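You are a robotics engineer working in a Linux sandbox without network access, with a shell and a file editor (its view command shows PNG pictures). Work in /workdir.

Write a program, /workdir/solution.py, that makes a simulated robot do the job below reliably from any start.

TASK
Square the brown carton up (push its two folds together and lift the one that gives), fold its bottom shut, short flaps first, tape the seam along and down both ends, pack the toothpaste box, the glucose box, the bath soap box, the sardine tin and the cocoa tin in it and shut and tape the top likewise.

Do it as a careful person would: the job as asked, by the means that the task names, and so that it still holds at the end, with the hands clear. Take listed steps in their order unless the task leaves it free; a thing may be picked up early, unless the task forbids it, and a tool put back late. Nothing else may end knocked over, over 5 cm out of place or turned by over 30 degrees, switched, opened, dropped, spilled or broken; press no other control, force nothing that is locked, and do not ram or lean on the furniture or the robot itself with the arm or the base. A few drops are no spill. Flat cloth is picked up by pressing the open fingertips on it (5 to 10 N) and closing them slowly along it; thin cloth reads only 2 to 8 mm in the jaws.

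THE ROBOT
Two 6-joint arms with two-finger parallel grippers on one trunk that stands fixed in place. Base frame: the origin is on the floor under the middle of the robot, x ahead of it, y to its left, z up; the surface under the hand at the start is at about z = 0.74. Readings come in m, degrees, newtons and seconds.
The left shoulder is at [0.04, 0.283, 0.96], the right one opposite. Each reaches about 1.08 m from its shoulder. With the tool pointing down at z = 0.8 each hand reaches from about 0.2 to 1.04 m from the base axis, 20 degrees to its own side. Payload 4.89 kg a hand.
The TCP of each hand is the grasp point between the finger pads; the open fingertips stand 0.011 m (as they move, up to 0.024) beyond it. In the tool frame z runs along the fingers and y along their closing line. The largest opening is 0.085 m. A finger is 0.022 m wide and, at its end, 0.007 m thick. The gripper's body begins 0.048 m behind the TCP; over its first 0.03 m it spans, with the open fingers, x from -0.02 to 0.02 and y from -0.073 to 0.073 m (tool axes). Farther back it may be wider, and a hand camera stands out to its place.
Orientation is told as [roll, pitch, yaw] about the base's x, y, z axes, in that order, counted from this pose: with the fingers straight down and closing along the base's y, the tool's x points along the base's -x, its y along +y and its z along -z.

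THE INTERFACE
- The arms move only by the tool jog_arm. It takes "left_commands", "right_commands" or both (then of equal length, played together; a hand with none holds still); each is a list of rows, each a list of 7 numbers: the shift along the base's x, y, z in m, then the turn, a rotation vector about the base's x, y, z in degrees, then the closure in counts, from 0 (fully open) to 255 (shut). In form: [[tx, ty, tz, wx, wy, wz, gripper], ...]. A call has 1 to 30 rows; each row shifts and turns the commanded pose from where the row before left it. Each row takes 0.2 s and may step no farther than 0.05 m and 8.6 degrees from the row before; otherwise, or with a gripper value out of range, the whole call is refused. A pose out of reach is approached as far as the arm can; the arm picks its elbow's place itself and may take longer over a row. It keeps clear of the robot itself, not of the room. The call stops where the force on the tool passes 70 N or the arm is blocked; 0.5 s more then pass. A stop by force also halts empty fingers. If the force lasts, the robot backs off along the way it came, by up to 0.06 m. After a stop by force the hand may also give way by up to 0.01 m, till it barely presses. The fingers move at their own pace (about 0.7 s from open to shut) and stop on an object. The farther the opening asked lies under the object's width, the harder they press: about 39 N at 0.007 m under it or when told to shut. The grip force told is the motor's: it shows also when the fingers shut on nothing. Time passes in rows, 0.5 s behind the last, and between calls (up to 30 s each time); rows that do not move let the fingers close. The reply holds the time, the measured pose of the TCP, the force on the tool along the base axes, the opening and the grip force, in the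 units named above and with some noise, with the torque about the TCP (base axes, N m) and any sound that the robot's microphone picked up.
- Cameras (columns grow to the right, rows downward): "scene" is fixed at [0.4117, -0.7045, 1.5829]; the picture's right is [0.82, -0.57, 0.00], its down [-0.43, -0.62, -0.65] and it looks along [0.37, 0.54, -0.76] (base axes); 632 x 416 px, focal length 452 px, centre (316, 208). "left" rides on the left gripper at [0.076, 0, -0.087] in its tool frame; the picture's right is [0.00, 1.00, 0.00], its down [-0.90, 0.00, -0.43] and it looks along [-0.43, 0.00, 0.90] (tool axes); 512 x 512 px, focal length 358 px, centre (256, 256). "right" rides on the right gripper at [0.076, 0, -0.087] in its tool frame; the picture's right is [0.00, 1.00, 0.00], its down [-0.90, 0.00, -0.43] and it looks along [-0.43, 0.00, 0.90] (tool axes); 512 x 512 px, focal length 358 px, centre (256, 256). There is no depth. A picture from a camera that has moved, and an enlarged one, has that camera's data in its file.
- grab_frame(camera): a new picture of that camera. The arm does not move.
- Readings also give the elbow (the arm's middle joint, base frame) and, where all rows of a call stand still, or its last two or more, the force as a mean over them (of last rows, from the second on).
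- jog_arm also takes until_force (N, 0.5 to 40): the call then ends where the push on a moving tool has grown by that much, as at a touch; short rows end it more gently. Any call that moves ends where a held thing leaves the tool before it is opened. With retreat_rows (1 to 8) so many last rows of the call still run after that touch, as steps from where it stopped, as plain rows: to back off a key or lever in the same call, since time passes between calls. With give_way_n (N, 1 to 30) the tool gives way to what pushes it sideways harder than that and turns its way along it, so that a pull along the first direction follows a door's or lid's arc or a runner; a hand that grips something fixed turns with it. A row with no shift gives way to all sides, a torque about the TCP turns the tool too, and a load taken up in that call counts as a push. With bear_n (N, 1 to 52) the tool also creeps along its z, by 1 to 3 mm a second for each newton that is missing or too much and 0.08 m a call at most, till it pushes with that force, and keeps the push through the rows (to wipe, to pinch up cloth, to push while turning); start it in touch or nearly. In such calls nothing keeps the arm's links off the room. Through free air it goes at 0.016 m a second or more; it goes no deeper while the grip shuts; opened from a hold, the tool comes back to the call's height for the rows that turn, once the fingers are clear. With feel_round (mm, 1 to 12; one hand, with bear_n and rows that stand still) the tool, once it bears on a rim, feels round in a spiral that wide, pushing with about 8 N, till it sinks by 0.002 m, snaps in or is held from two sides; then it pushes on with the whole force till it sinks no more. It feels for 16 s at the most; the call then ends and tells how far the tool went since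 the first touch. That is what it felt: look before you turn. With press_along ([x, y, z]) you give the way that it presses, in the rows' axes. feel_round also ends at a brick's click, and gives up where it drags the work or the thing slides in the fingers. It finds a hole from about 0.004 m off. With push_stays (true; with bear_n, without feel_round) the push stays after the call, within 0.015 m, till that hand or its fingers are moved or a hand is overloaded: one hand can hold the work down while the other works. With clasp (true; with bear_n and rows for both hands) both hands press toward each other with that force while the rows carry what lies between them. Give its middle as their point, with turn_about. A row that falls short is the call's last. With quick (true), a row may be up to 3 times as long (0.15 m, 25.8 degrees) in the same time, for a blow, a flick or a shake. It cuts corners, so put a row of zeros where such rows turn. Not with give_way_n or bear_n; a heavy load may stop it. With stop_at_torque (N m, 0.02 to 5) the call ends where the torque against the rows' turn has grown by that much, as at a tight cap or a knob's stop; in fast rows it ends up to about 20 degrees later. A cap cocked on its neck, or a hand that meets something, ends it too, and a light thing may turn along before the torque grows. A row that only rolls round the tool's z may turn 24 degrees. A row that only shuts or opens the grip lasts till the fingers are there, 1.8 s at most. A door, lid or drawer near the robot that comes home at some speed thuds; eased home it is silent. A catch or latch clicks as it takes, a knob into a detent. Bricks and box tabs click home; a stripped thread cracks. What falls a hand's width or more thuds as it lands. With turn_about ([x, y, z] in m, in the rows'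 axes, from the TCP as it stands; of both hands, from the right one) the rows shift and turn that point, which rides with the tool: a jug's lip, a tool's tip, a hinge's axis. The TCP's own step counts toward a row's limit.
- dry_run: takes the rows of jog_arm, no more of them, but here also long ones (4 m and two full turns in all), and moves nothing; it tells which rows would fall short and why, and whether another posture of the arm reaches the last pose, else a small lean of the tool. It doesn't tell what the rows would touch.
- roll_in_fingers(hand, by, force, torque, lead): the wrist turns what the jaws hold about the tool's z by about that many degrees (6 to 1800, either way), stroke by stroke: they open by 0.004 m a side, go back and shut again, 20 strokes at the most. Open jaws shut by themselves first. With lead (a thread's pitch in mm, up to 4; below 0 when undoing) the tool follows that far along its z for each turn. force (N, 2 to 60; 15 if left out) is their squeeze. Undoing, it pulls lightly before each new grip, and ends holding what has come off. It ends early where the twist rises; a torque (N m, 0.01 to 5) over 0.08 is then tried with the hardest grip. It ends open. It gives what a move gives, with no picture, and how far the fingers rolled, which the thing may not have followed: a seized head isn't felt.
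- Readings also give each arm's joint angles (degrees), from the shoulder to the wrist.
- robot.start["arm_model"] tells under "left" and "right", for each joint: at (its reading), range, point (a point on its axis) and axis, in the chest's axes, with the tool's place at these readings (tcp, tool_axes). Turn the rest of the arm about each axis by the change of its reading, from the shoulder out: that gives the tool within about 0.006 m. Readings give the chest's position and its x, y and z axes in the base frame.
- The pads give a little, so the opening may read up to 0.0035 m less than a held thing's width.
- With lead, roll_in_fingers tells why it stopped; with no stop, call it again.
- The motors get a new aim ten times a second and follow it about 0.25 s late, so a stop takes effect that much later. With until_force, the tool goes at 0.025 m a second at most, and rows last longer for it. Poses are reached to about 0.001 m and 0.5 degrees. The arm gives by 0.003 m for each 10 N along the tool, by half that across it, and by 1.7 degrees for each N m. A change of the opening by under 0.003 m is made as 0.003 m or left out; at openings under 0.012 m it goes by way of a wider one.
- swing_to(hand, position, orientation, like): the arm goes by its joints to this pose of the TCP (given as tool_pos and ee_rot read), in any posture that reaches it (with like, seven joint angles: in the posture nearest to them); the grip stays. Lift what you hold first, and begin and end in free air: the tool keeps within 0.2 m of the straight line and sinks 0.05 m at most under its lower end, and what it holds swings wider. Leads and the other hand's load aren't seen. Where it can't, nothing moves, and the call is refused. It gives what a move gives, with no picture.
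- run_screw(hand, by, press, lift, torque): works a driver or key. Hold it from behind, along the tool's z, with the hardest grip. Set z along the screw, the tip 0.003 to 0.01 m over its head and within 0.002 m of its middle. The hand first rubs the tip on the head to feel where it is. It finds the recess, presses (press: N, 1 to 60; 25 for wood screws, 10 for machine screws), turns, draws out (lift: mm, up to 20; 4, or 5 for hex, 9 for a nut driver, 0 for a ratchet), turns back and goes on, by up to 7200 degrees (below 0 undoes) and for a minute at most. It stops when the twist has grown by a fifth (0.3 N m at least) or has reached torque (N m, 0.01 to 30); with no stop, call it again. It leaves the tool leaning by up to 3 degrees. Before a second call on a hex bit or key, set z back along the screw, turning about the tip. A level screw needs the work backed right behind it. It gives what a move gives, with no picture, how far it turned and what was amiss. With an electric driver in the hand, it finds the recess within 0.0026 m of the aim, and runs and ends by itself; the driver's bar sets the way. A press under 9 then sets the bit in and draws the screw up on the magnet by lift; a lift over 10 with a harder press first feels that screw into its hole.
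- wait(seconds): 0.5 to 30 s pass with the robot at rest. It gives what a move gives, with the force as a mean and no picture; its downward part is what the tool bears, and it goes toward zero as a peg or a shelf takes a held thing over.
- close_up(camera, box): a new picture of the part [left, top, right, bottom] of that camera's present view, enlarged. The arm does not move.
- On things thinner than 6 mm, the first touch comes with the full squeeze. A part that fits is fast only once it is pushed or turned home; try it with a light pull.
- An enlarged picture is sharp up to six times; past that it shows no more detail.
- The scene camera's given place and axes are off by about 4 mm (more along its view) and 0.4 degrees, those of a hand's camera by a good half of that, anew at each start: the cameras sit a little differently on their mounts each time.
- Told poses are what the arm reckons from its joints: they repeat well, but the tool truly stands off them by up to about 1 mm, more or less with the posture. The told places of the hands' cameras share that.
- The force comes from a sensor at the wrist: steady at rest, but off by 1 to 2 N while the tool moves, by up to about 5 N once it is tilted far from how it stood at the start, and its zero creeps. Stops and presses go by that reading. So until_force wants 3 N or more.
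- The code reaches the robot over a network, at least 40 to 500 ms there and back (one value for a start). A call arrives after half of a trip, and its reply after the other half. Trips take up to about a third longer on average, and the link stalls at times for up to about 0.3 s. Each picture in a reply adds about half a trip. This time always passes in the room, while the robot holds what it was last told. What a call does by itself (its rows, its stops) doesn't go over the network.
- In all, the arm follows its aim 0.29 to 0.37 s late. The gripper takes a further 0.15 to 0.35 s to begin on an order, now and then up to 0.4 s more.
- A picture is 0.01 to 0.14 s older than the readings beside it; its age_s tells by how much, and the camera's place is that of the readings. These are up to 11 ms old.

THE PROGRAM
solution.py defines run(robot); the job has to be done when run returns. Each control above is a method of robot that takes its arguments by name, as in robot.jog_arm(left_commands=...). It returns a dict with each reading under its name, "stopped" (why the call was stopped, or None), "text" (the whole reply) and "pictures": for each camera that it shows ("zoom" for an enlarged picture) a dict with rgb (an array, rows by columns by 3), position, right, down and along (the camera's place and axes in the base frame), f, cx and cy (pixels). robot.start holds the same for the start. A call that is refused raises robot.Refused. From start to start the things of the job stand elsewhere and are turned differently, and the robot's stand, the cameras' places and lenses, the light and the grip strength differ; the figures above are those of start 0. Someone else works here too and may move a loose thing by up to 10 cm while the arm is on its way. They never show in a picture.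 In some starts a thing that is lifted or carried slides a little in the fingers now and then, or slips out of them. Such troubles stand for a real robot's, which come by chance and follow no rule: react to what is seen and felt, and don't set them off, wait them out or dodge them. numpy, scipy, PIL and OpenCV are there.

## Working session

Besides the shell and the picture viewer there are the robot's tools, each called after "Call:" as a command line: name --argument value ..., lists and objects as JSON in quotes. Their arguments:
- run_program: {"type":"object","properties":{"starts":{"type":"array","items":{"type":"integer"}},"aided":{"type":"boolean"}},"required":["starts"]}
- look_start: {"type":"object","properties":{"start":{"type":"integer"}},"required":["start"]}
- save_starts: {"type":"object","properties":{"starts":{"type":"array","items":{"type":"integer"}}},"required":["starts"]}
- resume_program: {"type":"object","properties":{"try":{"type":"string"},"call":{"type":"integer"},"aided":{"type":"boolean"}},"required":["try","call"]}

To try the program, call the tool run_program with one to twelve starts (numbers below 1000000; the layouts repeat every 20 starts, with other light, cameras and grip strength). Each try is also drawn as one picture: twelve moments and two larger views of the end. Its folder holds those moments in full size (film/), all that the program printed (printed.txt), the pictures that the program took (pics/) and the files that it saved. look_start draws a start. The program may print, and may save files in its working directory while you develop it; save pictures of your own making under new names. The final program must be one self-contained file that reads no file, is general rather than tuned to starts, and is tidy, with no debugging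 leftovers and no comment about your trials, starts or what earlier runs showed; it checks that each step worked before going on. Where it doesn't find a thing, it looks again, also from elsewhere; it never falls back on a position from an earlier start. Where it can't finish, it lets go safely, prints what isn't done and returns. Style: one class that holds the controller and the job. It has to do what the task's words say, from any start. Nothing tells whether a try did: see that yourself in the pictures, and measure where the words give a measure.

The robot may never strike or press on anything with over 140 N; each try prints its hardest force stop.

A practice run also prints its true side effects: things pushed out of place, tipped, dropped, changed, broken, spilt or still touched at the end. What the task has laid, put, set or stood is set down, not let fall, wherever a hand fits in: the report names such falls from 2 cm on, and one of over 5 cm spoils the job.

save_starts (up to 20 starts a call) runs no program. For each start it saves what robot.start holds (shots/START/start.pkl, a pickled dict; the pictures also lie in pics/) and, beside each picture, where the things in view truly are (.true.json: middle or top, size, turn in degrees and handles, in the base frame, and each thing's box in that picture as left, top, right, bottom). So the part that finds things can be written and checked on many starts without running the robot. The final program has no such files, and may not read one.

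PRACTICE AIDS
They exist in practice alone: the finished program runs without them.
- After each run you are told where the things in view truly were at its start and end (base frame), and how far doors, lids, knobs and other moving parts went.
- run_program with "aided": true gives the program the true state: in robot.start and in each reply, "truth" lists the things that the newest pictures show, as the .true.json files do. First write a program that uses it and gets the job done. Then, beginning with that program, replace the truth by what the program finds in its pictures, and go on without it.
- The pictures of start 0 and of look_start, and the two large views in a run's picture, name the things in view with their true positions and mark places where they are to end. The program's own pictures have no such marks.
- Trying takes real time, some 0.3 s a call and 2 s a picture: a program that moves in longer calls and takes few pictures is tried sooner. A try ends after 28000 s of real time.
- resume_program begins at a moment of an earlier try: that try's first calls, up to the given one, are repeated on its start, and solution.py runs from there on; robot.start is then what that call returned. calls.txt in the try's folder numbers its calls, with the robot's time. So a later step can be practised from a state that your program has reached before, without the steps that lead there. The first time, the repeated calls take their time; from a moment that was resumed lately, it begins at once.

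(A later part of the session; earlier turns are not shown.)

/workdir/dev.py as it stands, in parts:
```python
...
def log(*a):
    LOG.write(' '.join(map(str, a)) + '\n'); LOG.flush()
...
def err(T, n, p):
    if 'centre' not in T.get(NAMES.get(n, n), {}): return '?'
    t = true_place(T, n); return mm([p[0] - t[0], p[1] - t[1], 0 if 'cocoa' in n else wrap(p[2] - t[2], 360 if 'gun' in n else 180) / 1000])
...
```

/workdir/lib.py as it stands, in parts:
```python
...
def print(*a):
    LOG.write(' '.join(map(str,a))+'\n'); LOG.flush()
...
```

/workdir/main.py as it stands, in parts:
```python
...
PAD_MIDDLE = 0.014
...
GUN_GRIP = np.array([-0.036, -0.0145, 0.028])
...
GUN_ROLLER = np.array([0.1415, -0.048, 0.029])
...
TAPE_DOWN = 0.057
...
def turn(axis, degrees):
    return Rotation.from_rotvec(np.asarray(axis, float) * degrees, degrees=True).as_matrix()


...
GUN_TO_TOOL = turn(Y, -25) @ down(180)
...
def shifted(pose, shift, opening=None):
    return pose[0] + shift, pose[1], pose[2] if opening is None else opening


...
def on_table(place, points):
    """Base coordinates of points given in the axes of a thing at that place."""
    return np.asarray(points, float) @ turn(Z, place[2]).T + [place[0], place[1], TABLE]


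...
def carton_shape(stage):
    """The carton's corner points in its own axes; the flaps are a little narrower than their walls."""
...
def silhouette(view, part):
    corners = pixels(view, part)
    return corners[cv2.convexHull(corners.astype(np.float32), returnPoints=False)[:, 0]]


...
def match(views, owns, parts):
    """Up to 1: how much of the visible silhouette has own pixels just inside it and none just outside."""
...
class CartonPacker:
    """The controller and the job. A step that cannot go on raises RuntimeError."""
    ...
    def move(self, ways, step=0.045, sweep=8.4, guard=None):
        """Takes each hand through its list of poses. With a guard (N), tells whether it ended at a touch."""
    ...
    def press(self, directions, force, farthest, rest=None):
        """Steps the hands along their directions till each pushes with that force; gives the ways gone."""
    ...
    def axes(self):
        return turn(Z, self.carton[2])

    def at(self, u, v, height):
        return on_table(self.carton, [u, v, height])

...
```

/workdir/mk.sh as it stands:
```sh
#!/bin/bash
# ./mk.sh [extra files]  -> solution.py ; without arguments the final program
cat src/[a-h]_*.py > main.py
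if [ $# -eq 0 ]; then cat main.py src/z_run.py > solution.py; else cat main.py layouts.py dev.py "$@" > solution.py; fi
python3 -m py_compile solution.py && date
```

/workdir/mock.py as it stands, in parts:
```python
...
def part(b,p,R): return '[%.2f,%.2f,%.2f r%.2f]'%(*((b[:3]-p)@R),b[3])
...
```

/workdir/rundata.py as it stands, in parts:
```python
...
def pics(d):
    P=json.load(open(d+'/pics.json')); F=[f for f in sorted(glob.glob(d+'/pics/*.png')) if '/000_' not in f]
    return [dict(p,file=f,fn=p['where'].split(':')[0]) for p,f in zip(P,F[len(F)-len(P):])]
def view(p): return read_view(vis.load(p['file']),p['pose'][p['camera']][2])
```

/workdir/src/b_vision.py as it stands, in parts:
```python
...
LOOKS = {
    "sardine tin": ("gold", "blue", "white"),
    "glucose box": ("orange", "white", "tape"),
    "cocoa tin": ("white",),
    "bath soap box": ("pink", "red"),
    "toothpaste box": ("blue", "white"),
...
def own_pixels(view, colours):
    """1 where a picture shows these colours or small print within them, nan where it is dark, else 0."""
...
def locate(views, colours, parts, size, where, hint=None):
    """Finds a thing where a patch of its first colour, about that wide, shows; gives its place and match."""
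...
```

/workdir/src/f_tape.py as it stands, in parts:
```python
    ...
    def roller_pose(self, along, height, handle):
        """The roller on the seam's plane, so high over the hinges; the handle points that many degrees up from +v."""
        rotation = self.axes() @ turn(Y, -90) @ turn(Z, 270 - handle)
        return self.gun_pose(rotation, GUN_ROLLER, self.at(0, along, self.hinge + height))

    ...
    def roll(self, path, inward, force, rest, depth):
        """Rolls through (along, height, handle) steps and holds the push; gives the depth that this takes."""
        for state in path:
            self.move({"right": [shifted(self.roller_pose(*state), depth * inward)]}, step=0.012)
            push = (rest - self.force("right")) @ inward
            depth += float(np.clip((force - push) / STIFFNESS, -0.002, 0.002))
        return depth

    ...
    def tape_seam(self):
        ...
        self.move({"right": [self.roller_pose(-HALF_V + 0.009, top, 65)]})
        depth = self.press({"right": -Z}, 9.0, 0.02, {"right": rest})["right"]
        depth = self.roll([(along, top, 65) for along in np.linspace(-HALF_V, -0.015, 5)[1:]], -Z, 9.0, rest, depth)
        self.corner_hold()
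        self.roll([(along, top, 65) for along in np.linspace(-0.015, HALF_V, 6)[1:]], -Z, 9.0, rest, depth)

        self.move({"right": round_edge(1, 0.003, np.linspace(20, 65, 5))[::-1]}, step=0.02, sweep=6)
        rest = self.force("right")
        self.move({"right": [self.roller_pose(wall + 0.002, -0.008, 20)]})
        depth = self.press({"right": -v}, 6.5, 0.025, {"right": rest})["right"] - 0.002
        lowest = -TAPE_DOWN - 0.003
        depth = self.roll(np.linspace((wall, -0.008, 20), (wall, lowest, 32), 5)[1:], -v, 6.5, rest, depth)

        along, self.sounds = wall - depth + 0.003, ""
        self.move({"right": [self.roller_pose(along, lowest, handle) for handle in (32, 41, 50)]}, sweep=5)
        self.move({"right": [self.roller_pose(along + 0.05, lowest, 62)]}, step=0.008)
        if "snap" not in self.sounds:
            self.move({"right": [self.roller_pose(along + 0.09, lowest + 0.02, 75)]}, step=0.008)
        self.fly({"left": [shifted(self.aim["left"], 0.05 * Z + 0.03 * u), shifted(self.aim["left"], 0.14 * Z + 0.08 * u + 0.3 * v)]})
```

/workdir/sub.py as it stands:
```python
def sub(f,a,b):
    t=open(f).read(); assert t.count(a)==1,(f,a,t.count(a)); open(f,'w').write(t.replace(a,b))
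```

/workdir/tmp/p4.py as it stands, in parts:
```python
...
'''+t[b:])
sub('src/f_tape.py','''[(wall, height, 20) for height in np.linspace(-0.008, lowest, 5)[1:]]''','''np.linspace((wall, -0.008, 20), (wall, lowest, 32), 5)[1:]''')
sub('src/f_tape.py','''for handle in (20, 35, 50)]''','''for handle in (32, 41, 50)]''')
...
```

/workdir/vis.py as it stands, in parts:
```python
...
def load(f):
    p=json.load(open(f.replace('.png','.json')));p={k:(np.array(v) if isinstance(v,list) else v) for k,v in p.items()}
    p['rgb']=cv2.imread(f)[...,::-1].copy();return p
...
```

```bash
cd /workdir; cat src/b_vision.py; cat rundata.py; for d in runs/02[6-9]_start*; do echo -n "$d: "; grep -E "^   carton" $d/log.txt | sed -E 's/.*q([0-9.]+).*/\1/' | sort -n | head -4 | tr '\n' ' '; echo -n " | "; grep -E "^   thing" $d/log.txt | sed -E 's/   thing (....).*q([0-9.]+).*/\2\1/' | sort -n | head -3 | tr '\n' ' '; echo; done
```

```text
# Colours as (log R/G, log B/G), in the light that gives the table its listed colour
HUES = {
    "table": [(-0.33, -0.12), (-0.25, -0.11)],
    "white": [(-0.03, 0.0), (0.04, -0.1), (-0.13, 0.05)],
    "card": [(0.19, -0.27), (0.24, -0.36)],
    "tape": [(0.34, -0.6)],
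    "orange": [(0.5, -0.9), (0.55, -1.3)],
    "pink": [(0.22, 0.13), (0.45, 0.2), (0.9, 0.45)],
    "red": [(0.8, -0.07)],
    "blue": [(-0.3, 0.16), (-0.7, 0.27), (-1.3, 0.33)],
    "gold": [(0.02, -0.27), (0.1, -0.5)],
    "green": [(-0.3, -0.5)],
}
COLOURS = [*HUES, "dark"]
# What each thing shows: first the colour that gives it away, then its other colours
LOOKS = {
    "sardine tin": ("gold", "blue", "white"),
    "glucose box": ("orange", "white", "tape"),
    "cocoa tin": ("white",),
    "bath soap box": ("pink", "red"),
    "toothpaste box": ("blue", "white"),
    GUN: ("red",),
    "carton": ("card", "tape"),
}
# Matches from which a thing is taken for certain, and under which it counts as not seen
CERTAIN, UNSEEN = 0.85, 0.55


def colour_map(rgb):
    """The index in COLOURS of every pixel, after balancing the picture on the table."""
    logs = np.log(cv2.GaussianBlur(rgb.astype(np.float32), (0, 0), 0.7) + 4)
    hue = np.stack([logs[..., 0] - logs[..., 1], logs[..., 2] - logs[..., 1]], -1)
    light = logs.mean(-1)
    table = (hue[..., 0] < -0.17) & (np.abs(hue[..., 1] + 0.12) < 0.14) & (light > 3.8)
    level = 4.6
    if table.mean() > 0.02:
        hue += HUES["table"][0] - np.median(hue[table], axis=0)
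        level = np.median(light[table])
    index, samples = zip(*[(i, sample) for i, name in enumerate(HUES) for sample in HUES[name]])
    colours = np.array(index, np.uint8)[cKDTree(samples).query(hue)[1]]
    neutral = np.isin(colours, [COLOURS.index(name) for name in ("white", "gold")])
    colours[(light < level - 1.1) | (neutral & (light < level - 0.45))] = COLOURS.index("dark")
    return colours


def read_view(picture, opening):
    """A hand camera's picture with its colours; the hand's own fingers count as dark."""
    view = dict(picture, colours=colour_map(picture["rgb"]))
    for side in (1, -1):
        finger = [(x, side * (opening / 2 + y), z) for x in (-0.0125, 0.0125)
                  for y, z in ((-0.001, -0.03), (-0.001, tip_length(opening) + 0.001), (0.009, tip_length(opening) + 0.001),
                               (0.016, 0.005), (0.035, -0.035))]
        outline = pixels(dict(view, **CAMERA_IN_TOOL), finger).astype(np.int32)
        cv2.fillConvexPoly(view["colours"], cv2.convexHull(outline), COLOURS.index("dark"))
    return view


def showing(view, *names):
    return np.isin(view["colours"], [COLOURS.index(name) for name in names])


def pixels(view, points):
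    """Where points fall in a picture, as (column, row) indices."""
    local = (np.asarray(points) - view["position"]) @ np.column_stack([view["right"], view["down"], view["along"]])
    return view["f"] * local[..., :2] / np.maximum(local[..., 2:], 0.01) + [view["cx"] - 0.5, view["cy"] - 0.5]


def sample(image, spots, outside=None):
    """Values of an image at (column, row) spots; beyond its border those of the border, or the given value."""
    mode = {"mode": "nearest"} if outside is None else {"cval": outside}
    return ndimage.map_coordinates(image, [spots[..., 1], spots[..., 0]], order=1, output=float, **mode)


def table_grid(height, spacing=0.005):
    x, y = np.meshgrid(np.arange(0.2, 1.25, spacing), np.arange(-1.0, 0.7, spacing), indexing="ij")
    return np.stack([x, y, np.full(x.shape, TABLE + height)], -1)


def block(half_u, half_v, bottom, top):
    return np.array([(u, v, z) for u in (-half_u, half_u) for v in (-half_v, half_v) for z in (bottom, top)])


def appearance(name, on_side):
    """A thing's colours, and the convex parts that show them as corner points in its own axes."""
    colours = LOOKS[name]
    if name == GUN:
        return colours, [circle(GUN_HUB, HUB_RADIUS), block(0.066, 0.0105, 0.016, 0.043) + [-0.0865, -0.0145, 0]]
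    length, width, height = GOODS[name][0]
    points = block(length / 2, width / 2, 0, height)
    if name.endswith("tin"):
        radius = width / 2 if name == ROUND else 0.016
        corners = block(length / 2 - radius, width / 2 - radius, 0 if on_side else height, height)
        points = np.vstack([circle(corner, radius) for corner in np.unique(corners, axis=0)])
        colours = ("green", *colours) if on_side else colours
    return colours, [points[:, [0, 2, 1]] + [0, -height / 2, width / 2] if on_side else points]


def carton_shape(stage):
    """The carton's corner points in its own axes; the flaps are a little narrower than their walls."""
    height = HEIGHT[stage]
    if stage == "flat":
        return np.vstack([block(FLAT_U, FLAT_V - 0.006, 0, height), block(0.05, FLAT_V - 0.002, 0, height)])
    if stage.startswith("lying"):
        points = np.vstack([block(FLAT_U - 0.001, HALF_V - 0.006, 0, height), block(FLAT_U - 0.004, HALF_V, 0.006, height - 0.006)])
        return np.minimum(points, [0.05, 1, 1]) if stage == "lying taped" else points
    return np.vstack([block(HALF_U, HALF_V - 0.006, 0.002, height), block(HALF_U - 0.006, HALF_V, 0.002, height - 0.003)])


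def silhouette(view, part):
    corners = pixels(view, part)
    return corners[cv2.convexHull(corners.astype(np.float32), returnPoints=False)[:, 0]]


def own_pixels(view, colours):
    """1 where a picture shows these colours or small print within them, nan where it is dark, else 0."""
    own = showing(view, *colours)
    own |= ndimage.binary_closing(own, np.ones((3, 3)))
    patches = ndimage.label(~own)[0]
    own |= (np.bincount(patches.ravel()) < 600)[patches]
    return np.where(own, 1.0, np.where(showing(view, "dark"), np.nan, 0.0))


def row_sums(own):
    """Running sums along the rows of a score that is 1 on own pixels, 0 on dark ones and -1 on the rest."""
    score = cv2.GaussianBlur(np.nan_to_num(2 * own - 1), (0, 0), 2.0)
    return np.cumsum(score, axis=1) - score / 2


def cover(view, sums, part):
    """The summed score within the silhouette of a convex part."""
    hull = silhouette(view, part)
    top, bottom = np.clip([hull[:, 1].min(), hull[:, 1].max()], 0, len(sums) - 1)
    if bottom - top < 1 or hull[:, 0].max() < 0 or hull[:, 0].min() > sums.shape[1]:
        return 0.0
    rows = top + (np.arange(160) + 0.5) * (bottom - top) / 160
    hull = np.roll(hull, -hull[:, 1].argmin(), 0)
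    lowest = hull[:, 1].argmax()
    chains = hull[:lowest + 1], np.vstack([hull[:1], hull[:lowest - 1:-1]])
    right, left = (np.column_stack([np.interp(rows, chain[:, 1], chain[:, 0]), rows]) for chain in chains)
    return (sample(sums, right) - sample(sums, left)).mean() * (bottom - top)


def match(views, owns, parts):
    """Up to 1: how much of the visible silhouette has own pixels just inside it and none just outside."""
    contrast, length = [], []
    for view, own in zip(views, owns):
        for part in parts:
            hull = silhouette(view, part)
            edges = np.roll(hull, -1, 0) - hull
            spots = hull + edges * np.linspace(0.05, 0.95, 10)[:, None, None]
            sizes = np.maximum(np.linalg.norm(edges, axis=1, keepdims=True), 1e-6)
            band = max(4.0, 0.005 * view["f"] / np.linalg.norm(part.mean(0) - view["position"]))
            outward = band * edges[:, ::-1] * [1, -1] / sizes
            contrast.append((sample(own, spots - outward, np.nan) - np.nan_to_num(sample(own, spots + outward, np.nan))).ravel())
            length.append(np.tile(sizes[:, 0] * np.linalg.norm(part.mean(0) - view["position"]), 10))
    contrast, length = np.concatenate(contrast), np.concatenate(length)
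    seen = np.isfinite(contrast)
    return contrast[seen] @ length[seen] / max(length[seen].sum(), 0.5 * length.sum() / len(views))


def fit(views, colours, parts_at, starts, scale):
    """The values that best lay the parts over these colours, and how well they match.

    Each start is a list of guesses, of which the best is refined.
    """
    owns = [own_pixels(view, colours) for view in views]
    sums = [row_sums(own) for own in owns]

    def loss(values):
        return -sum(cover(view, running, part) for part in parts_at(values) for view, running in zip(views, sums))

    found = [(np.zeros(len(scale)), 0.0)]
    for guesses in starts:
        values = min(guesses, key=loss)
        for size in (1.0, 0.3):
            simplex = values + size * np.vstack([np.zeros(len(scale)), np.diag(scale)])
            values = optimize.minimize(loss, values, method="Nelder-Mead",
                                       options={"initial_simplex": simplex, "xatol": 0.1, "fatol": 0.3}).x
        found.append((values, match(views, owns, parts_at(values))))
        if found[-1][1] > CERTAIN:
            break
    return max(found, key=lambda result: result[1])


def locate(views, colours, parts, size, where, hint=None):
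    """Finds a thing where a patch of its first colour, about that wide, shows; gives its place and match."""
    grid = table_grid(parts[0][:, 2].max())
    density = 0.0
    for view in views:
        shown = sample(showing(view, colours[0]), pixels(view, grid), 0) * where(grid)
        density = np.maximum(density, ndimage.gaussian_filter(shown, size / 0.015) - ndimage.gaussian_filter(shown, size / 0.006))
    peaks = (density == ndimage.maximum_filter(density, int(size / 0.005))) & (density > 0.05)
    starts = [[np.array([*(seed - turn(Z, yaw) @ parts[0].mean(0))[:2], yaw]) for yaw in range(-180, 180, 15)]
              for seed in grid[peaks][np.argsort(-density[peaks])][:6]]
    return fit(views, colours, lambda place: [on_table(place, part) for part in parts],
               starts if hint is None else [[hint]] + starts, (0.01, 0.01, 8))


def tape_contrast(view, carton, points):
    """How much yellower the carton is at these points of the seam's plane than to both sides of them."""
    logs = np.log(cv2.GaussianBlur(view["rgb"].astype(np.float32), (0, 0), 1.5) + 4)
    on, off = ([sample(logs[..., 0] - logs[..., 2], pixels(view, on_table(carton, points + side * u * X))) for side in (1, -1)]
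               for u in (0.011, 0.045))
    return np.mean(on, axis=0) - np.mean(off, axis=0)


import json,glob,numpy as np,vis
from main import *
def true_carton(T, state):
    t = T['brown carton']; yaw = wrap(t['yaw'] + 90, 180); Q = turn(Z, yaw); c = np.array(t['centre'])
    if state == 'flat': c = c - .085 * Q[:, 1]
    elif state == 'lying': c = c - .085 * np.cos(np.radians(T['left wall']['now'] if 'left wall' in T else 90)) * Q[:, 1]
    else: c = c + .087 * Q[:, 0] * (1 if c[2] > .84 else -1)
    return np.array([c[0], c[1], yaw])
def pics(d):
    P=json.load(open(d+'/pics.json')); F=[f for f in sorted(glob.glob(d+'/pics/*.png')) if '/000_' not in f]
    return [dict(p,file=f,fn=p['where'].split(':')[0]) for p,f in zip(P,F[len(F)-len(P):])]
def view(p): return read_view(vis.load(p['file']),p['pose'][p['camera']][2])
runs/026_start22: 0.86 0.88 0.88 0.90  | 0.88gluc 0.96bath 0.96tape 
runs/026_start23: 0.87 0.87 0.93 0.93  | 0.83gluc 0.88coco 0.88coco 
runs/026_start27: 0.83 0.93 0.93 0.94  | 0.89coco 0.90gluc 0.92coco 
runs/026_start35: 0.89 0.90 0.91 0.92  | 0.85coco 0.86coco 0.87coco 
runs/027_start44: 0.75 0.84 0.86 0.87  | 0.81gluc 0.85bath 0.91gluc 
runs/027_start45: 0.84 0.86 0.89 0.92  | 0.71tape 0.87gluc 0.94tape 
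runs/027_start48: 0.88 0.89 0.91 0.92  | 0.92tape 0.95coco 0.95tape 
runs/027_start49: 0.81 0.87 0.87 0.92  | 0.92coco 0.95tape 0.96toot 
runs/028_start50: 0.57 0.67 0.72 0.73  | 0.89gluc 0.90tape 0.93coco 
runs/028_start51: 0.90 0.92 0.93 0.93  | 0.88gluc 0.95tape 0.98coco 
runs/028_start56: 0.77 0.78 0.84 0.92  | 0.97gluc 0.97tape 0.98tape 
runs/028_start58: 0.65 0.66 0.73 0.81  | 0.80gluc 0.90coco 0.91gluc 
runs/029_start40: 0.89 0.90 0.90 0.93  | 0.87gluc 0.97tape 0.98tape 
runs/029_start43: 0.84 0.87 0.89 0.91  | 0.89gluc 0.93coco 0.93tape 
runs/029_start52: 0.87 0.96 0.96 0.97  | 0.89gluc 0.97tape 0.98coco 
runs/029_start53: 0.87 0.93 0.94 0.95  | 0.93coco 0.93coco 0.96gluc 
runs/029_start54: 0.78 0.81 0.93 0.93  | 0.88gluc 0.91coco 0.98tape 
runs/029_start55: 0.61 0.66 0.72 0.75  | 0.87coco 0.89gluc 0.90coco 
runs/029_start57: 0.77 0.80 0.83 0.85  | 0.75gluc 0.92tape 0.94bath 
runs/029_start59: 0.86 0.88 0.91 0.91  | 0.15tape 0.21tape 0.23tape 
```

```bash
cd /workdir; ./mk.sh >/dev/null; cat > tmp/q1.py <<'E'
import sys,re; sys.path.insert(0,'.')
from rundata import *
PAL=np.array([(0,160,0),(255,255,255),(170,120,70),(255,170,0),(255,90,0),(255,120,200),(220,0,0),(0,90,255),(200,200,0),(0,255,120),(0,0,0)],np.uint8)
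def cases(d):
    P={p['n']:p for p in pics(d)}; last=0; n=0; out=[]
    for l in open(d+'/log.txt'):
        m=re.match(r'(\d+) \[',l)
        if m: n=int(m[1])
        m=re.match(r'   carton ([a-z ]+) \[(.*)\] q([\d.]+)',l)
        if m:
            ps=[]; k=n+1
            while k in P and len(ps)<2: ps.append(P[k]); k+=1
            out.append((m[1],np.array(m[2].split(),float),float(m[3]),ps))
    return out
if __name__=='__main__':
    ims=[]
    for d in sys.argv[1:]:
        for st,pl,q,ps in sorted([c for c in cases(d) if c[3] and c[3][0]['fn']!='look_over' and c[0]!='flat'],key=lambda c:c[2])[:1]:
            p=ps[-1]; v=view(p); a=v['rgb'].copy(); b=PAL[v['colours']]
            for im in(a,b): cv2.polylines(im,[silhouette(v,on_table(pl,carton_shape(st))).astype(np.int32)],True,(255,0,255),1)
            ims.append(cv2.resize(np.vstack([a,b]),(400,800),interpolation=cv2.INTER_AREA)); print(d,st,q,p['fn'])
    cv2.imwrite('tmp/m.png',np.hstack(ims)[...,::-1])
E
python3 tmp/q1.py runs/029_start55 runs/028_start50 runs/028_start58 runs/027_start44
```

```text
runs/029_start55 bottom shut 0.61 watch_carton
runs/028_start50 lying 0.67 find_carton
runs/028_start58 lying 0.73 find_carton
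runs/027_start44 bottom open 0.75 find_carton
```

View /workdir/tmp/m.png

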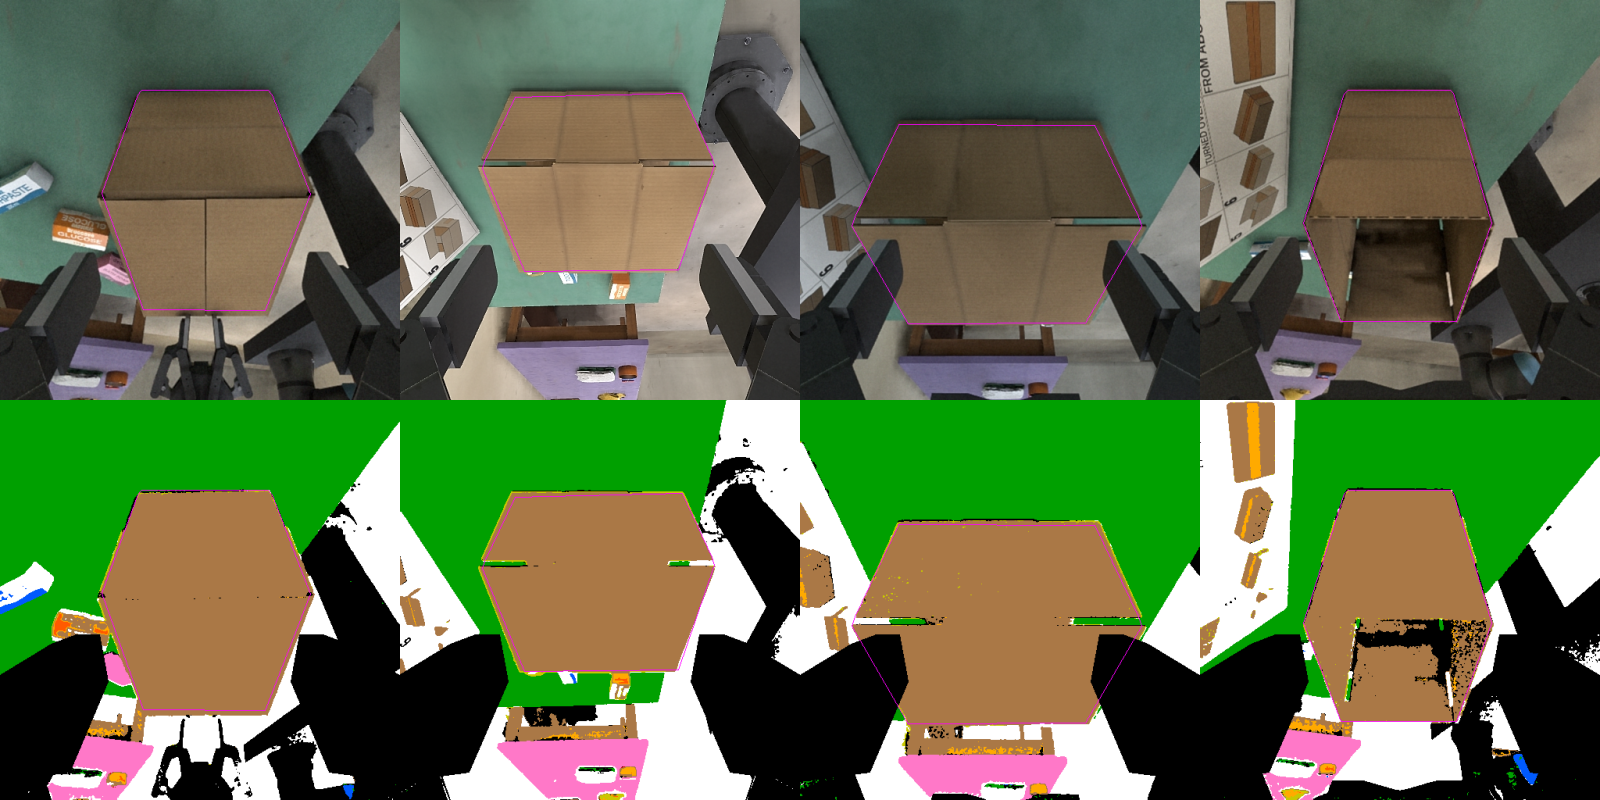

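```bash
cd /workdir; f(){ n=$(grep -n "  tape \[" runs/029_start$1/log.txt | sed -n "$2p" | cut -d: -f1); head -$n runs/029_start$1/log.txt | tail -$3 | grep -E "^[0-9]+ " | grep -E "roll|tape_seam|press" | sed -E 's/ L\([^)]*\) F\([^)]*\) w[0-9]+//; s/ (bbf|btf|fbf|ftf|lbf|ltf|rbf|rtf)=[0-9]+//g; s/ w22//' | cut -c1-130; echo; }; f 57 2 33; f 57 4 33; f 55 4 33; cat tmp/t5.py | head -30
```

```text
317 [619] press:479 R(546,-183,1037) F(0.9,-2.4,6.0) M0.54 g24  C(653,-182,792)y21t90
318 [620] press:479 R(546,-183,1037) F(0.8,-2.5,5.8) M0.53 g25  C(653,-182,792)y21t90
319 [621] roll:917 R(536,-158,1037) F(1.1,-2.8,7.7) M0.67 g25 ## heard: rip C(653,-182,792)y21t90
320 [622] roll:917 R(527,-133,1037) F(0.7,-2.7,7.3) M0.63 g24 ## heard: rip C(653,-182,792)y21t90
321 [624] roll:917 R(518,-107,1037) F(0.5,-2.7,8.0) M0.68 g24 ## heard: rip C(653,-182,792)y21t90
322 [625] roll:917 R(508,-82,1037) F(0.8,-2.9,7.7) M0.66 g25 ## heard: rip C(654,-182,792)y21t90
323 [627] roll:917 R(499,-55,1034) F(-0.3,-0.3,-2.6) M0.46 g24 ## heard: rip C(654,-182,792)y21t90
324 [630] tape_seam:959 R(452,66,940) F(-0.6,-1.0,-5.0) M0.22 g25  C(654,-182,792)y21t90
325 [631] tape_seam:961 R(453,65,929) F(-0.3,-1.1,-5.2) M0.23 g24  C(654,-182,792)y21t90
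326 [632] press:479 R(454,63,930) F(-1.0,-0.6,-5.0) M0.19 g25  C(654,-182,792)y21t90
327 [633] press:479 R(454,62,929) F(-1.3,1.2,-4.9) M0.34 g24  C(654,-182,792)y21t90
328 [634] press:479 R(454,61,930) F(-2.3,3.2,-4.0) M0.53 g25 ## heard: rip C(654,-182,792)y21t90
329 [635] press:479 R(454,61,930) F(-2.5,3.3,-4.6) M0.54 g24  C(654,-182,792)y21t90
330 [636] press:479 R(454,61,930) F(-2.8,5.4,-2.8) M0.47 g25  C(654,-182,792)y21t90
331 [637] roll:917 R(454,58,929) F(-4.3,14.3,8.6) M0.81 g25  C(655,-183,792)y21t90
332 [638] roll:917 R(459,50,920) F(-0.9,-0.9,-4.9) M0.21 g25  C(658,-182,792)y23t90
333 [639] roll:917 R(461,44,914) F(-1.0,-0.6,-4.4) M0.21 g25  C(658,-182,792)y23t90
334 [640] roll:917 R(464,35,909) F(-0.6,-0.6,-5.1) M0.16 g24  C(658,-182,792)y23t90
335 [642] tape_seam:967 R(480,-6,946) F(-0.1,-1.0,-4.6) M0.20 g25  C(658,-182,792)y23t90
336 [643] tape_seam:968 R(475,8,961) F(0.3,-1.8,-4.3) M0.27 g25  C(658,-182,792)y23t90
337 [645] tape_seam:970 R(475,6,989) F(0.3,-1.7,-3.8) M0.29 g25 ## heard: snap C(658,-182,792)y23t90
338 [648] tape_seam:971  C(657,-182,792)y23t90

481 [916] press:479 R(555,-190,1034) F(1.2,-1.4,5.5) M0.34 g25  C(661,-182,792)y24t90
482 [918] roll:917 R(544,-166,1034) F(0.8,-2.5,5.9) M0.47 g25 ## heard: rip C(661,-182,792)y24t90
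483 [919] roll:917 R(532,-140,1034) F(1.2,-3.0,6.0) M0.52 g25 ## heard: rip C(661,-182,792)y24t90
484 [920] roll:917 R(521,-115,1034) F(1.5,-2.3,5.7) M0.45 g24 ## heard: rip C(661,-182,792)y24t90
485 [922] roll:917 R(510,-91,1034) F(1.1,-2.9,6.0) M0.52 g25 ## heard: rip C(661,-182,792)y24t90
486 [924] roll:917 R(500,-65,1031) F(0.1,-0.9,-3.6) M0.43 g24 ## heard: rip C(661,-182,792)y24t90
487 [928] tape_seam:959 R(446,53,939) F(0.0,-0.6,-4.4) M0.23 g25  C(661,-182,792)y24t90
488 [928] tape_seam:961 R(447,52,930) F(-0.2,-1.0,-3.9) M0.27 g25  C(661,-182,792)y24t90
489 [930] press:479 R(448,51,930) F(-0.2,-0.6,-3.7) M0.28 g25  C(661,-182,792)y24t90
490 [930] press:479 R(449,48,930) F(-0.6,-0.7,-4.6) M0.20 g25  C(661,-182,792)y24t90
491 [932] press:479 R(450,47,930) F(-0.4,-0.3,-4.6) M0.26 g25  C(661,-182,792)y24t90
492 [932] press:479 R(450,46,930) F(-2.2,2.8,-3.8) M0.51 g25 ## heard: rip C(661,-182,792)y24t90
493 [933] press:479 R(450,45,930) F(-2.9,3.5,-3.7) M0.57 g25  C(661,-182,792)y24t90
494 [934] press:479 R(450,45,930) F(-3.4,4.0,-3.3) M0.66 g25  C(661,-182,792)y24t90
495 [935] roll:917 R(451,42,929) F(-4.2,12.9,8.6) M0.70 g25  C(663,-183,792)y25t90
496 [937] roll:917 R(455,35,920) F(0.1,-1.2,-3.7) M0.35 g24 ## heard: rip C(663,-183,792)y25t90
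497 [938] roll:917 R(458,28,915) F(-0.5,1.2,-2.8) M0.47 g25  C(663,-183,792)y25t90
498 [939] roll:917 R(460,22,910) F(-1.9,4.3,-2.0) M0.69 g25 ## heard: rip, snap, rip C(663,-183,792)y25t90
499 [941] tape_seam:967 R(478,-18,946) F(-1.2,1.2,-4.6) M0.60 g25 ## heard: snap C(663,-183,792)y25t90
500 [942] tape_seam:968 R(472,-5,962) F(0.8,-1.8,-4.1) M0.33 g25  C(663,-183,792)y25t90
501 [945] tape_seam:971  C(663,-183,792)y25t90

379 [718] roll:917 R(567,-177,1039) F(-0.1,-0.1,4.9) M0.51 g36 ## heard: rip C(674,-172,792)y19t90
381 [722] press:479 R(567,-177,1039) F(-0.1,0.2,5.8) M0.46 g36  C(674,-172,792)y19t90
382 [724] press:479 R(567,-177,1039) F(-0.1,0.1,5.4) M0.42 g36  C(674,-172,792)y19t90
383 [724] press:479 R(567,-177,1039) F(0.1,0.1,5.2) M0.41 g36  C(674,-172,792)y19t90
384 [726] press:479  C(674,-172,792)y19t90
385 [727] roll:917 R(558,-150,1039) F(-0.1,-0.5,6.5) M0.67 g36 ## heard: rip C(674,-172,792)y19t90
386 [728] roll:917 R(548,-125,1039) F(0.0,-0.5,5.4) M0.50 g36 ## heard: rip C(674,-172,792)y19t90
387 [730] roll:917 R(538,-99,1038) F(0.1,-0.4,7.6) M0.66 g36 ## heard: rip C(674,-172,792)y19t90
388 [731] roll:917 R(530,-74,1039) F(-0.4,0.2,4.8) M0.52 g36 ## heard: rip C(674,-172,792)y19t90
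389 [732] roll:917 R(520,-46,1039) F(-0.6,2.8,4.2) M0.25 g36 ## heard: rip C(674,-172,792)y19t90
390 [736] tape_seam:959 R(477,76,939) F(-0.5,0.1,-3.2) M0.36 g36  C(674,-172,792)y19t90
391 [737] tape_seam:961 R(476,75,929) F(-0.8,1.4,-3.3) M0.38 g36  C(674,-172,792)y19t90
392 [738] press:479 R(476,75,929) F(-2.3,6.3,-0.7) M0.42 g36 ## heard: rip C(674,-172,792)y19t90
393 [739] roll:917 R(476,73,929) F(-4.9,17.6,12.1) M0.94 g36  C(674,-173,792)y19t90
394 [740] roll:917 R(480,65,919) F(-1.1,0.0,-2.8) M0.39 g36  C(676,-173,792)y20t90
395 [741] roll:917 R(482,57,914) F(-1.0,0.8,-3.1) M0.39 g36  C(676,-173,792)y20t90
396 [742] roll:917 R(485,50,909) F(-2.6,4.2,-2.0) M0.55 g36  C(676,-173,792)y20t90
397 [744] tape_seam:967 R(500,9,945) F(-1.1,1.4,-3.1) M0.39 g35  C(676,-173,792)y20t90
398 [746] tape_seam:968 R(496,22,961) F(-1.0,1.0,-3.7) M0.27 g35  C(676,-173,792)y20t90
399 [747] tape_seam:970 R(496,21,988) F(-0.1,1.3,-4.2) M0.28 g36 ## heard: snap C(676,-173,792)y20t90
400 [750] tape_seam:971  C(675,-173,792)y20t90

import sys; sys.path.insert(0,'.')
import rundata, numpy as np, cv2
from main import *
rows=[]
for d in sys.argv[1:]:
    P=[p for p in rundata.pics(d) if p['fn']=='find_carton'][-2:]; ims=[]
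    for p in P:
        v=rundata.view(p); c=rundata.true_carton(p['truth'],'top') if 'centre' in p['truth'].get('brown carton',{}) else np.array(p['carton']); side=SIDE[p['camera']]
        uu,zz=np.meshgrid(np.linspace(-.06,.06,240),np.linspace(.12,-.01,260))
        pts=np.stack([uu,np.where(zz>.106,side*(HALF_V+.002-(zz-.106)),side*(HALF_V+.002)),np.minimum(zz,.106)],-1)
        sp=pixels(v,on_table(c,pts)); im=np.stack([sample(v['rgb'][...,k],sp,0) for k in (2,1,0)],-1); im=np.clip(im*1.5,0,255).astype(np.uint8).copy()
        for z in range(0,110,10): y=int((.12-z/1000)*2000); cv2.line(im,(0,y),(20,y),(255,255,255),1); cv2.putText(im,str(z),(22,y+4),0,.35,(255,255,255))
        ims.append(im)
    rows.append(np.vstack(ims))
cv2.imwrite('tmp/m.png',np.hstack(rows))
```

```bash
cd /workdir; cat > tmp/w1.py <<'E'
import sys,re,glob,numpy as np
for d in sorted(sum((glob.glob(f'runs/{r}_start*') for r in sys.argv[1:]),[])):
    L=[l for l in open(d+'/log.txt') if re.match(r'\d+ \[',l)]
    def R(l):
        m=re.search(r' R\(([^)]*)\) F\(([^)]*)\)',l); return np.array(m[1].split(','),float),np.array(m[2].split(','),float)
    for i,l in enumerate(L):
        if ' tape_seam:' in l and i>8 and all(' roll:' in x for x in L[i-4:i]) and ' press:' in L[i-5] and R(L[i-1])[0][1]>-100 and 'C(' in l:
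            k=i-5
            while ' press:' in L[k]: k-=1
            rest=R(L[k-1])[1]; v=np.array([-.35,.937,0])
            o=' '.join('%4.0f,%3.0f%s'%((R(x)[1]-rest)@v,(R(x)[1]-rest)[2],('r' if 'rip' in x else ' ')+('s' if 'snap' in x else ' ')) for x in L[i-5:i+1])
            c=[np.array(re.search(r'C\(([^)]*)\)',x)[1].split(','),float) for x in (L[k-1],l)]
            print(d[5:8],d[14:],'top' if R(l)[0][2]<990 else 'bot',re.search(r' g(\d+)',l)[1],'z',int(R(L[i-5])[0][2]),o,(c[1]-c[0])[:2])
E
python3 tmp/w1.py 026 027 028 029
```

```text
026 22 bot 40 z 1013    6,  1r     4,  0      5,  2r     6,  1r     6,  1      1, -1   [ 1. -2.]
026 23 bot 30 z 1012    6,  0      5,  1r     6,  0      8,  1r     6,  1      3, -2 s [ 1. -1.]
026 27 bot 37 z 1013    6,  1      6,  1r     6,  2      6,  1r     6,  1      3,  0 s [0. 0.]
026 35 bot 22 z 1014    6,  0      4,  1r     5,  1r     6,  2      6,  2      3,  0 s [1. 0.]
026 35 top 22 z 929    6,  1      5,  2r     5,  0r     6,  0rs    6,  2r     3,  1 s [0. 0.]
027 44 bot 35 z 1013    6,  0      5,  1r     6,  2      5,  2r     7,  2      3, -1 s [ 2. -2.]
027 44 top 35 z 929    6,  1     17, 15      1,  1r     2,  1      7,  3rs    2, -0 s [ 2. -1.]
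027 45 bot 40 z 1013    6,  2      2,  1      4,  1      5,  2r     6,  2      2, -1 s [ 4. -4.]
027 45 top 40 z 929    7,  1      8,  3r     5,  1      9,  2r     6,  2rs    2, -1 s [0. 0.]
027 48 bot 24 z 1013    6,  1      5,  2r     7,  2      6,  2r     5,  2      3,  0 s [ 1. -2.]
027 48 top 24 z 929    6,  0      9,  2r     6,  2      6,  2r     7,  2rs    2, -0 s [1. 0.]
027 49 bot 35 z 1012    7,  1r     7,  2r     6,  2      6,  2r     5,  2      3, -0 s [ 0. -1.]
027 49 top 35 z 929    6,  1      5,  1r     7,  2      5,  2r     7,  2rs    1, -1   [2. 0.]
028 50 bot 23 z 1012    6,  1      7,  2r     7,  3      6,  2r     6,  2      3, -2 s [ 1. -1.]
028 50 top 23 z 930    7,  2     14, 12     -0,  0r     5,  2r     4,  1rs    3, -1 s [2. 0.]
028 51 bot 28 z 1013    7,  2      5,  1r     5,  2      4,  1r     5,  0      3, -1 s [ 1. -2.]
028 51 top 28 z 930    6,  1      6,  2r     6,  1      7,  2r     6,  1rs    5, -0 s [0. 0.]
028 56 bot 43 z 1012    6,  0      7,  3r     7,  2      7,  2r     6,  2      4,  0 s [0. 0.]
028 56 top 43 z 929    7,  0      7,  1r     8,  2      6,  1r     6,  1rs    4, -0 s [1. 0.]
028 58 bot 32 z 1013    6,  0      2, -3      7,  2r     6,  2r     7,  2      2,  0   [ 0. -2.]
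028 58 top 32 z 930    6, -0      8,  2r     7,  1      7,  2r     6,  2rs    3, -2 s [ 0. -1.]
029 40 bot 39 z 1014    6,  0      8,  2r     5,  1      8,  2r     5,  0      3, -2 s [1. 0.]
029 40 top 39 z 930    6, -0      6,  1r     6,  1      6,  0r     7,  1rs    4,  0 s [ 0. -1.]
029 43 bot 38 z 1013    6,  0      7,  2r     4,  1      7,  1r     6,  2      3, -2 s [ 1. -3.]
029 43 top 38 z 931    7,  1      6,  2r     8,  2      7,  2r     6,  2rs    4, -1 s [0. 0.]
029 52 bot 22 z 1012    7,  2      7,  3r     6,  2      6,  2r     6,  2      3, -1 s [ 1. -1.]
029 52 top 22 z 929    6,  1      7,  2r     7,  1      7,  1r     4,  0rs    3, -1 s [0. 0.]
029 53 bot 32 z 1012    7,  2r     4,  2      6,  2r     5,  2r     5,  2      3,  1 s [ 2. -2.]
029 53 top 31 z 930    6,  0      6, -1      7,  2r     7,  2r     5,  2rs    2, -1 s [ 2. -1.]
029 54 bot 44 z 1012    6,  0      7,  2r     8,  2      6,  2r     6,  2      3, -1 s [ 1. -1.]
029 54 top 44 z 930    6,  0      7,  2r     6,  2      6,  2r     6,  2rs    3, -0 s [ 0. -1.]
029 55 bot 35 z 1012    6,  1      7,  2r     5,  1      5,  1r     7,  2      2,  0   [ 0. -1.]
029 55 top 35 z 929    6,  2r    18, 15      0,  0      1,  0      5,  1      1,  0   [ 2. -1.]
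029 55 top 36 z 929    7,  2      2, -4      5,  0r     6,  1      5,  1rs    1,  0rs [ 1. -1.]
029 57 bot 25 z 1012    6,  1      2, -0      7,  2r     6,  2      4,  0      2,  0 s [ 3. -3.]
029 57 top 25 z 930    7,  2     16, 14      0,  0      1,  1      0, -0     -0,  0   [4. 0.]
029 57 top 24 z 930    7,  1     15, 13     -0, -1      0, -1      3,  1      2, -0 s [3. 0.]
029 57 top 25 z 930    6,  1     14, 13     -1,  1r     2,  2      5,  2rs    2, -0 s [ 2. -1.]
029 59 bot 36 z 1013    6,  1      5,  2r     6,  2      7,  2r     7,  2      2, -1 s [ 0. -1.]
```

```bash
cd /workdir; cat > tmp/w2.py <<'E'
import sys,re,glob,pickle,numpy as np; sys.path.insert(0,'.')
from main import *
np.set_printoptions(precision=1,suppress=True,linewidth=200)
def states(d):
    f=open(d+'/states.pkl','rb'); S={}
    try:
        while 1: n,j,T=pickle.load(f); S[n]=(j,T)
    except EOFError: return S
for d in sys.argv[1:]:
    S=states(d); L=[l for l in open(d+'/log.txt') if re.match(r'\d+ \[',l)]
    for i,l in enumerate(L):
        if ' tape_seam:' in l and i>8 and all(' roll:' in x for x in L[i-4:i]) and ' press:' in L[i-5] and re.search(r' R\(\d+,-?\d?\d,',L[i-1]):
            n=int(L[i-5].split()[0]); j,T=S[n]; o=CartonPacker.__new__(CartonPacker); o.__dict__.update(j)
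            p,R,_=o.aim['right']; G=R@GUN_TO_TOOL.T@turn(Y,o.sag); org=p+PAD_MIDDLE*R[:,2]-G@GUN_GRIP
            t=T['red tape gun']; c=np.array(t['centre']); cen=org+G@[0,0,.029]
            ct=T['brown carton']; print(d[5:],n,'err(u,v,z)',(c-cen)@o.axes()*1000,'roller',((org+G@GUN_ROLLER-o.at(0,0,o.hinge))@o.axes())*1000,t['yaw'],t['tilt'],'| carton',(np.array(ct['centre'])-o.at(0,0,0))@o.axes()*1000)
print(t); print({k:v for k,v in T.items() if k in('left wall','left top flap','front top flap','right wall')})
E
python3 tmp/w2.py runs/029_start57 runs/029_start55 runs/029_start52 runs/029_start54 runs/028_start50 runs/027_start44 runs/027_start49
```

```text
029_start57 132 err(u,v,z) [1.4 2.9 1.5] roller [  0.  124.4  -8. ] -66.0 91 | carton [-84.2  -6.4 136. ]
029_start57 330 err(u,v,z) [-0.1 -2.4  0.5] roller [ -0.  130.9  -8. ] -67.0 91 | carton [87.7 -5.5 52. ]
029_start57 414 err(u,v,z) [0.5 1.9 1.5] roller [  0.  125.3  -8. ] -65.0 91 | carton [87.7 -6.2 52. ]
029_start57 494 err(u,v,z) [2.2 0.4 2.5] roller [ -0.  127.9  -8. ] -64.0 90 | carton [87.6 -4.1 52. ]
029_start55 392 err(u,v,z) [ 1.3 -2.1  0.5] roller [ -0. 136.  -8.] -69.0 90 | carton [89.8 -0.8 52. ]
029_start55 468 err(u,v,z) [ 0.9 -0.8  0.5] roller [ -0.  133.1  -8. ] -68.0 90 | carton [89.6 -2.2 52. ]
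029_start52 139 err(u,v,z) [-1.5  2.4  1.5] roller [ -0.  124.6  -8. ] -66.0 90 | carton [-84.  -6. 136.]
029_start52 324 err(u,v,z) [0.2 1.6 1.5] roller [ -0.  125.3  -8. ] -68.0 90 | carton [87.  -5.1 52. ]
029_start54 120 err(u,v,z) [1.1 3.4 1.5] roller [  0.  123.4  -8. ] -67.0 90 | carton [-85.4  -5.6 136. ]
029_start54 305 err(u,v,z) [-0.2  4.2  2.5] roller [ -0. 125.  -8.] -70.0 90 | carton [86.4 -3.5 52. ]
028_start50 131 err(u,v,z) [1.3 3.7 1.5] roller [  0.  120.1  -8. ] -66.0 91 | carton [-86.6  -9.3 136. ]
028_start50 340 err(u,v,z) [-0.2  3.   1.5] roller [  0. 124.  -8.] -66.0 90 | carton [85.4 -6.3 52. ]
027_start44 130 err(u,v,z) [1.4 2.2 2.5] roller [  0.  125.1  -8. ] -69.0 90 | carton [-84.9  -5.8 136. ]
027_start44 318 err(u,v,z) [0.3 3.5 1.5] roller [  0.  125.4  -8. ] -69.0 91 | carton [88.7 -4.4 52. ]
027_start49 122 err(u,v,z) [-0.2 -0.5 -0.5] roller [ -0.  133.2  -8. ] -69.0 90 | carton [-83.4  -1.3 136. ]
027_start49 305 err(u,v,z) [-0.2 -0.6  0.5] roller [ -0.  130.6  -8. ] -69.0 90 | carton [89.1 -4.5 52. ]
{'name': 'red tape gun', 'centre': [0.505, 0.032, 0.93], 'size': [0.307, 0.125, 0.058], 'yaw': -69.0, 'tilt': 90, 'foot_top_z': [0.817, 1.042], 'handles': [[0.472, 0.119, 0.946]]}
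{'right wall': {'name': 'brown carton right wall', 'centre': [0.633, -0.318, 0.792], 'moves': 'turns', 'axis': [0.0, 0.0, -1.0], 'pivot': [0.712, -0.287, 0.792], 'now': 89.9, 'shut_open': [90.0, 0.0]}, 'left wall': {'name': 'brown carton left wall', 'centre': [0.551, -0.088, 0.792], 'moves': 'turns', 'axis': [0.0, 0.0, -1.0], 'pivot': [0.471, -0.119, 0.792], 'now': 90.0, 'shut_open': [90.0, 0.0]}, 'front top flap': {'name': 'brown carton front top flap', 'centre': [0.633, -0.188, 0.843], 'handles': [[0.6, -0.2, 0.843]], 'moves': 'turns', 'axis': [0.34, -0.94, 0.0], 'pivot': [0.674, -0.174, 0.843], 'now': 90.2, 'shut_open': [90.0, 0.0]}, 'left top flap': {'name': 'brown carton left top flap', 'centre': [0.565, -0.129, 0.839], 'handles': [[0.577, -0.162, 0.839]], 'moves': 'turns', 'axis': [0.94, 0.34, 0.0], 'pivot': [0.551, -0.088, 0.839], 'now': 89.9, 'shut_open': [90.0, 0.0]}}
```

```bash
cd /workdir; cp -r src src_v3; python3 - <<'E'
from sub import sub
f='src/f_tape.py'
sub(f,'''        self.move({"right": [self.roller_pose(wall + 0.002, -0.008, 20)]})
        depth = self.press({"right": -v}, 6.5, 0.025, {"right": rest})["right"] - 0.002
        lowest = -TAPE_DOWN - 0.003
        depth = self.roll(np.linspace((wall, -0.008, 20), (wall, lowest, 32), 5)[1:], -v, 6.5, rest, depth)
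''','''        depth, lowest = -0.002, -TAPE_DOWN - 0.003
        for state in np.linspace((wall, -0.017, 20), (wall, lowest, 32), 5):
            self.move({"right": [shifted(self.roller_pose(*state), -depth * v)]}, step=0.012)
            depth += self.press({"right": -v}, 6.0, 0.025, {"right": rest})["right"]
''')
sub('src/b_vision.py','''            band = max(4.0, 0.005 * view["f"] / np.linalg.norm(part.mean(0) - view["position"]))
''','''            distance = np.linalg.norm(part.mean(0) - view["position"])
            band = max(4.0, (0.0035 + 0.016 * np.ptp(part, axis=0).max()) * view["f"] / distance)
''')
sub('src/b_vision.py','''np.tile(sizes[:, 0] * np.linalg.norm(part.mean(0) - view["position"]), 10)''','''np.tile(sizes[:, 0] * distance, 10)''')
E
./mk.sh; cat > tmp/q2.py <<'E'
import sys,glob; sys.path.insert(0,'.'); sys.path.insert(0,'tmp')
from q1 import *
import collections
OTHER={'flat':['lying'],'lying':['flat','bottom open'],'bottom open':['lying','bottom shut'],'bottom shut':['bottom open','lying taped'],'lying taped':['bottom shut','top open'],'top open':['lying taped','top shut'],'top shut':['top open']}
def one(d):
    o=[]
    for st,pl,q,ps in cases(d):
        if not ps or ps[0]['fn']=='look_over' or q>.9: continue
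        V=[view(p) for p in ps]; own=[own_pixels(v,LOOKS['carton']) for v in V]
        n=match(V,own,[on_table(pl,carton_shape(st))])
        w=max(locate(V,LOOKS['carton'],[carton_shape(s)],.2,lambda g:(g[...,0]>.36)&(g[...,1]<.3)&(g[...,0]<1.05),pl)[1] for s in OTHER[st]) if q<.8 else 0
        o.append((q,n,w,st,d[5:],ps[0]['fn']))
    return o
if __name__=='__main__':
    from multiprocessing import Pool
    R=sorted(sum(Pool(4).map(one,sorted(glob.glob('runs/02[7-9]_start*'))),[]),key=lambda r:r[1])
    for r in R[:12]: print('%.2f -> %.2f other %.2f'%r[:3],*r[3:])
    print(sorted(round(r[2],2) for r in R)[-10:])
E
OMP_NUM_THREADS=1 python3 tmp/q2.py; ls runs/029_start59/pics | tail -12; python3 mont.py tmp/m.png 3 512 $(ls runs/029_start59/pics/*.png | tail -5 | head -3)
```

```text
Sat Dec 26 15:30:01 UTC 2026
0.75 -> 0.85 other 0.52 bottom open 029_start55 find_carton
0.81 -> 0.85 other 0.00 bottom open 027_start49 find_carton
0.73 -> 0.86 other 0.28 lying 028_start50 find_carton
0.72 -> 0.86 other 0.50 bottom open 028_start50 find_carton
0.90 -> 0.87 other 0.00 bottom open 029_start40 find_carton
0.75 -> 0.88 other 0.53 bottom open 027_start44 find_carton
0.88 -> 0.88 other 0.00 bottom shut 029_start55 find_carton
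0.87 -> 0.88 other 0.00 bottom open 029_start52 find_carton
0.87 -> 0.88 other 0.00 bottom shut 029_start55 find_carton
0.90 -> 0.88 other 0.00 bottom open 028_start51 find_carton
0.87 -> 0.89 other 0.00 bottom open 029_start43 find_carton
0.86 -> 0.89 other 0.00 bottom open 029_start59 find_carton
[np.float64(0.28), np.float64(0.28), np.float64(0.29), np.float64(0.5), np.float64(0.52), np.float64(0.53), np.float64(0.79), np.float64(0.8), np.float64(0.84), np.float64(0.84)]
114_right.json
114_right.png
176_right.json
176_right.png
179_right.json
179_right.png
181_right.json
181_right.png
183_right.json
183_right.png
185_right.json
185_right.png
```

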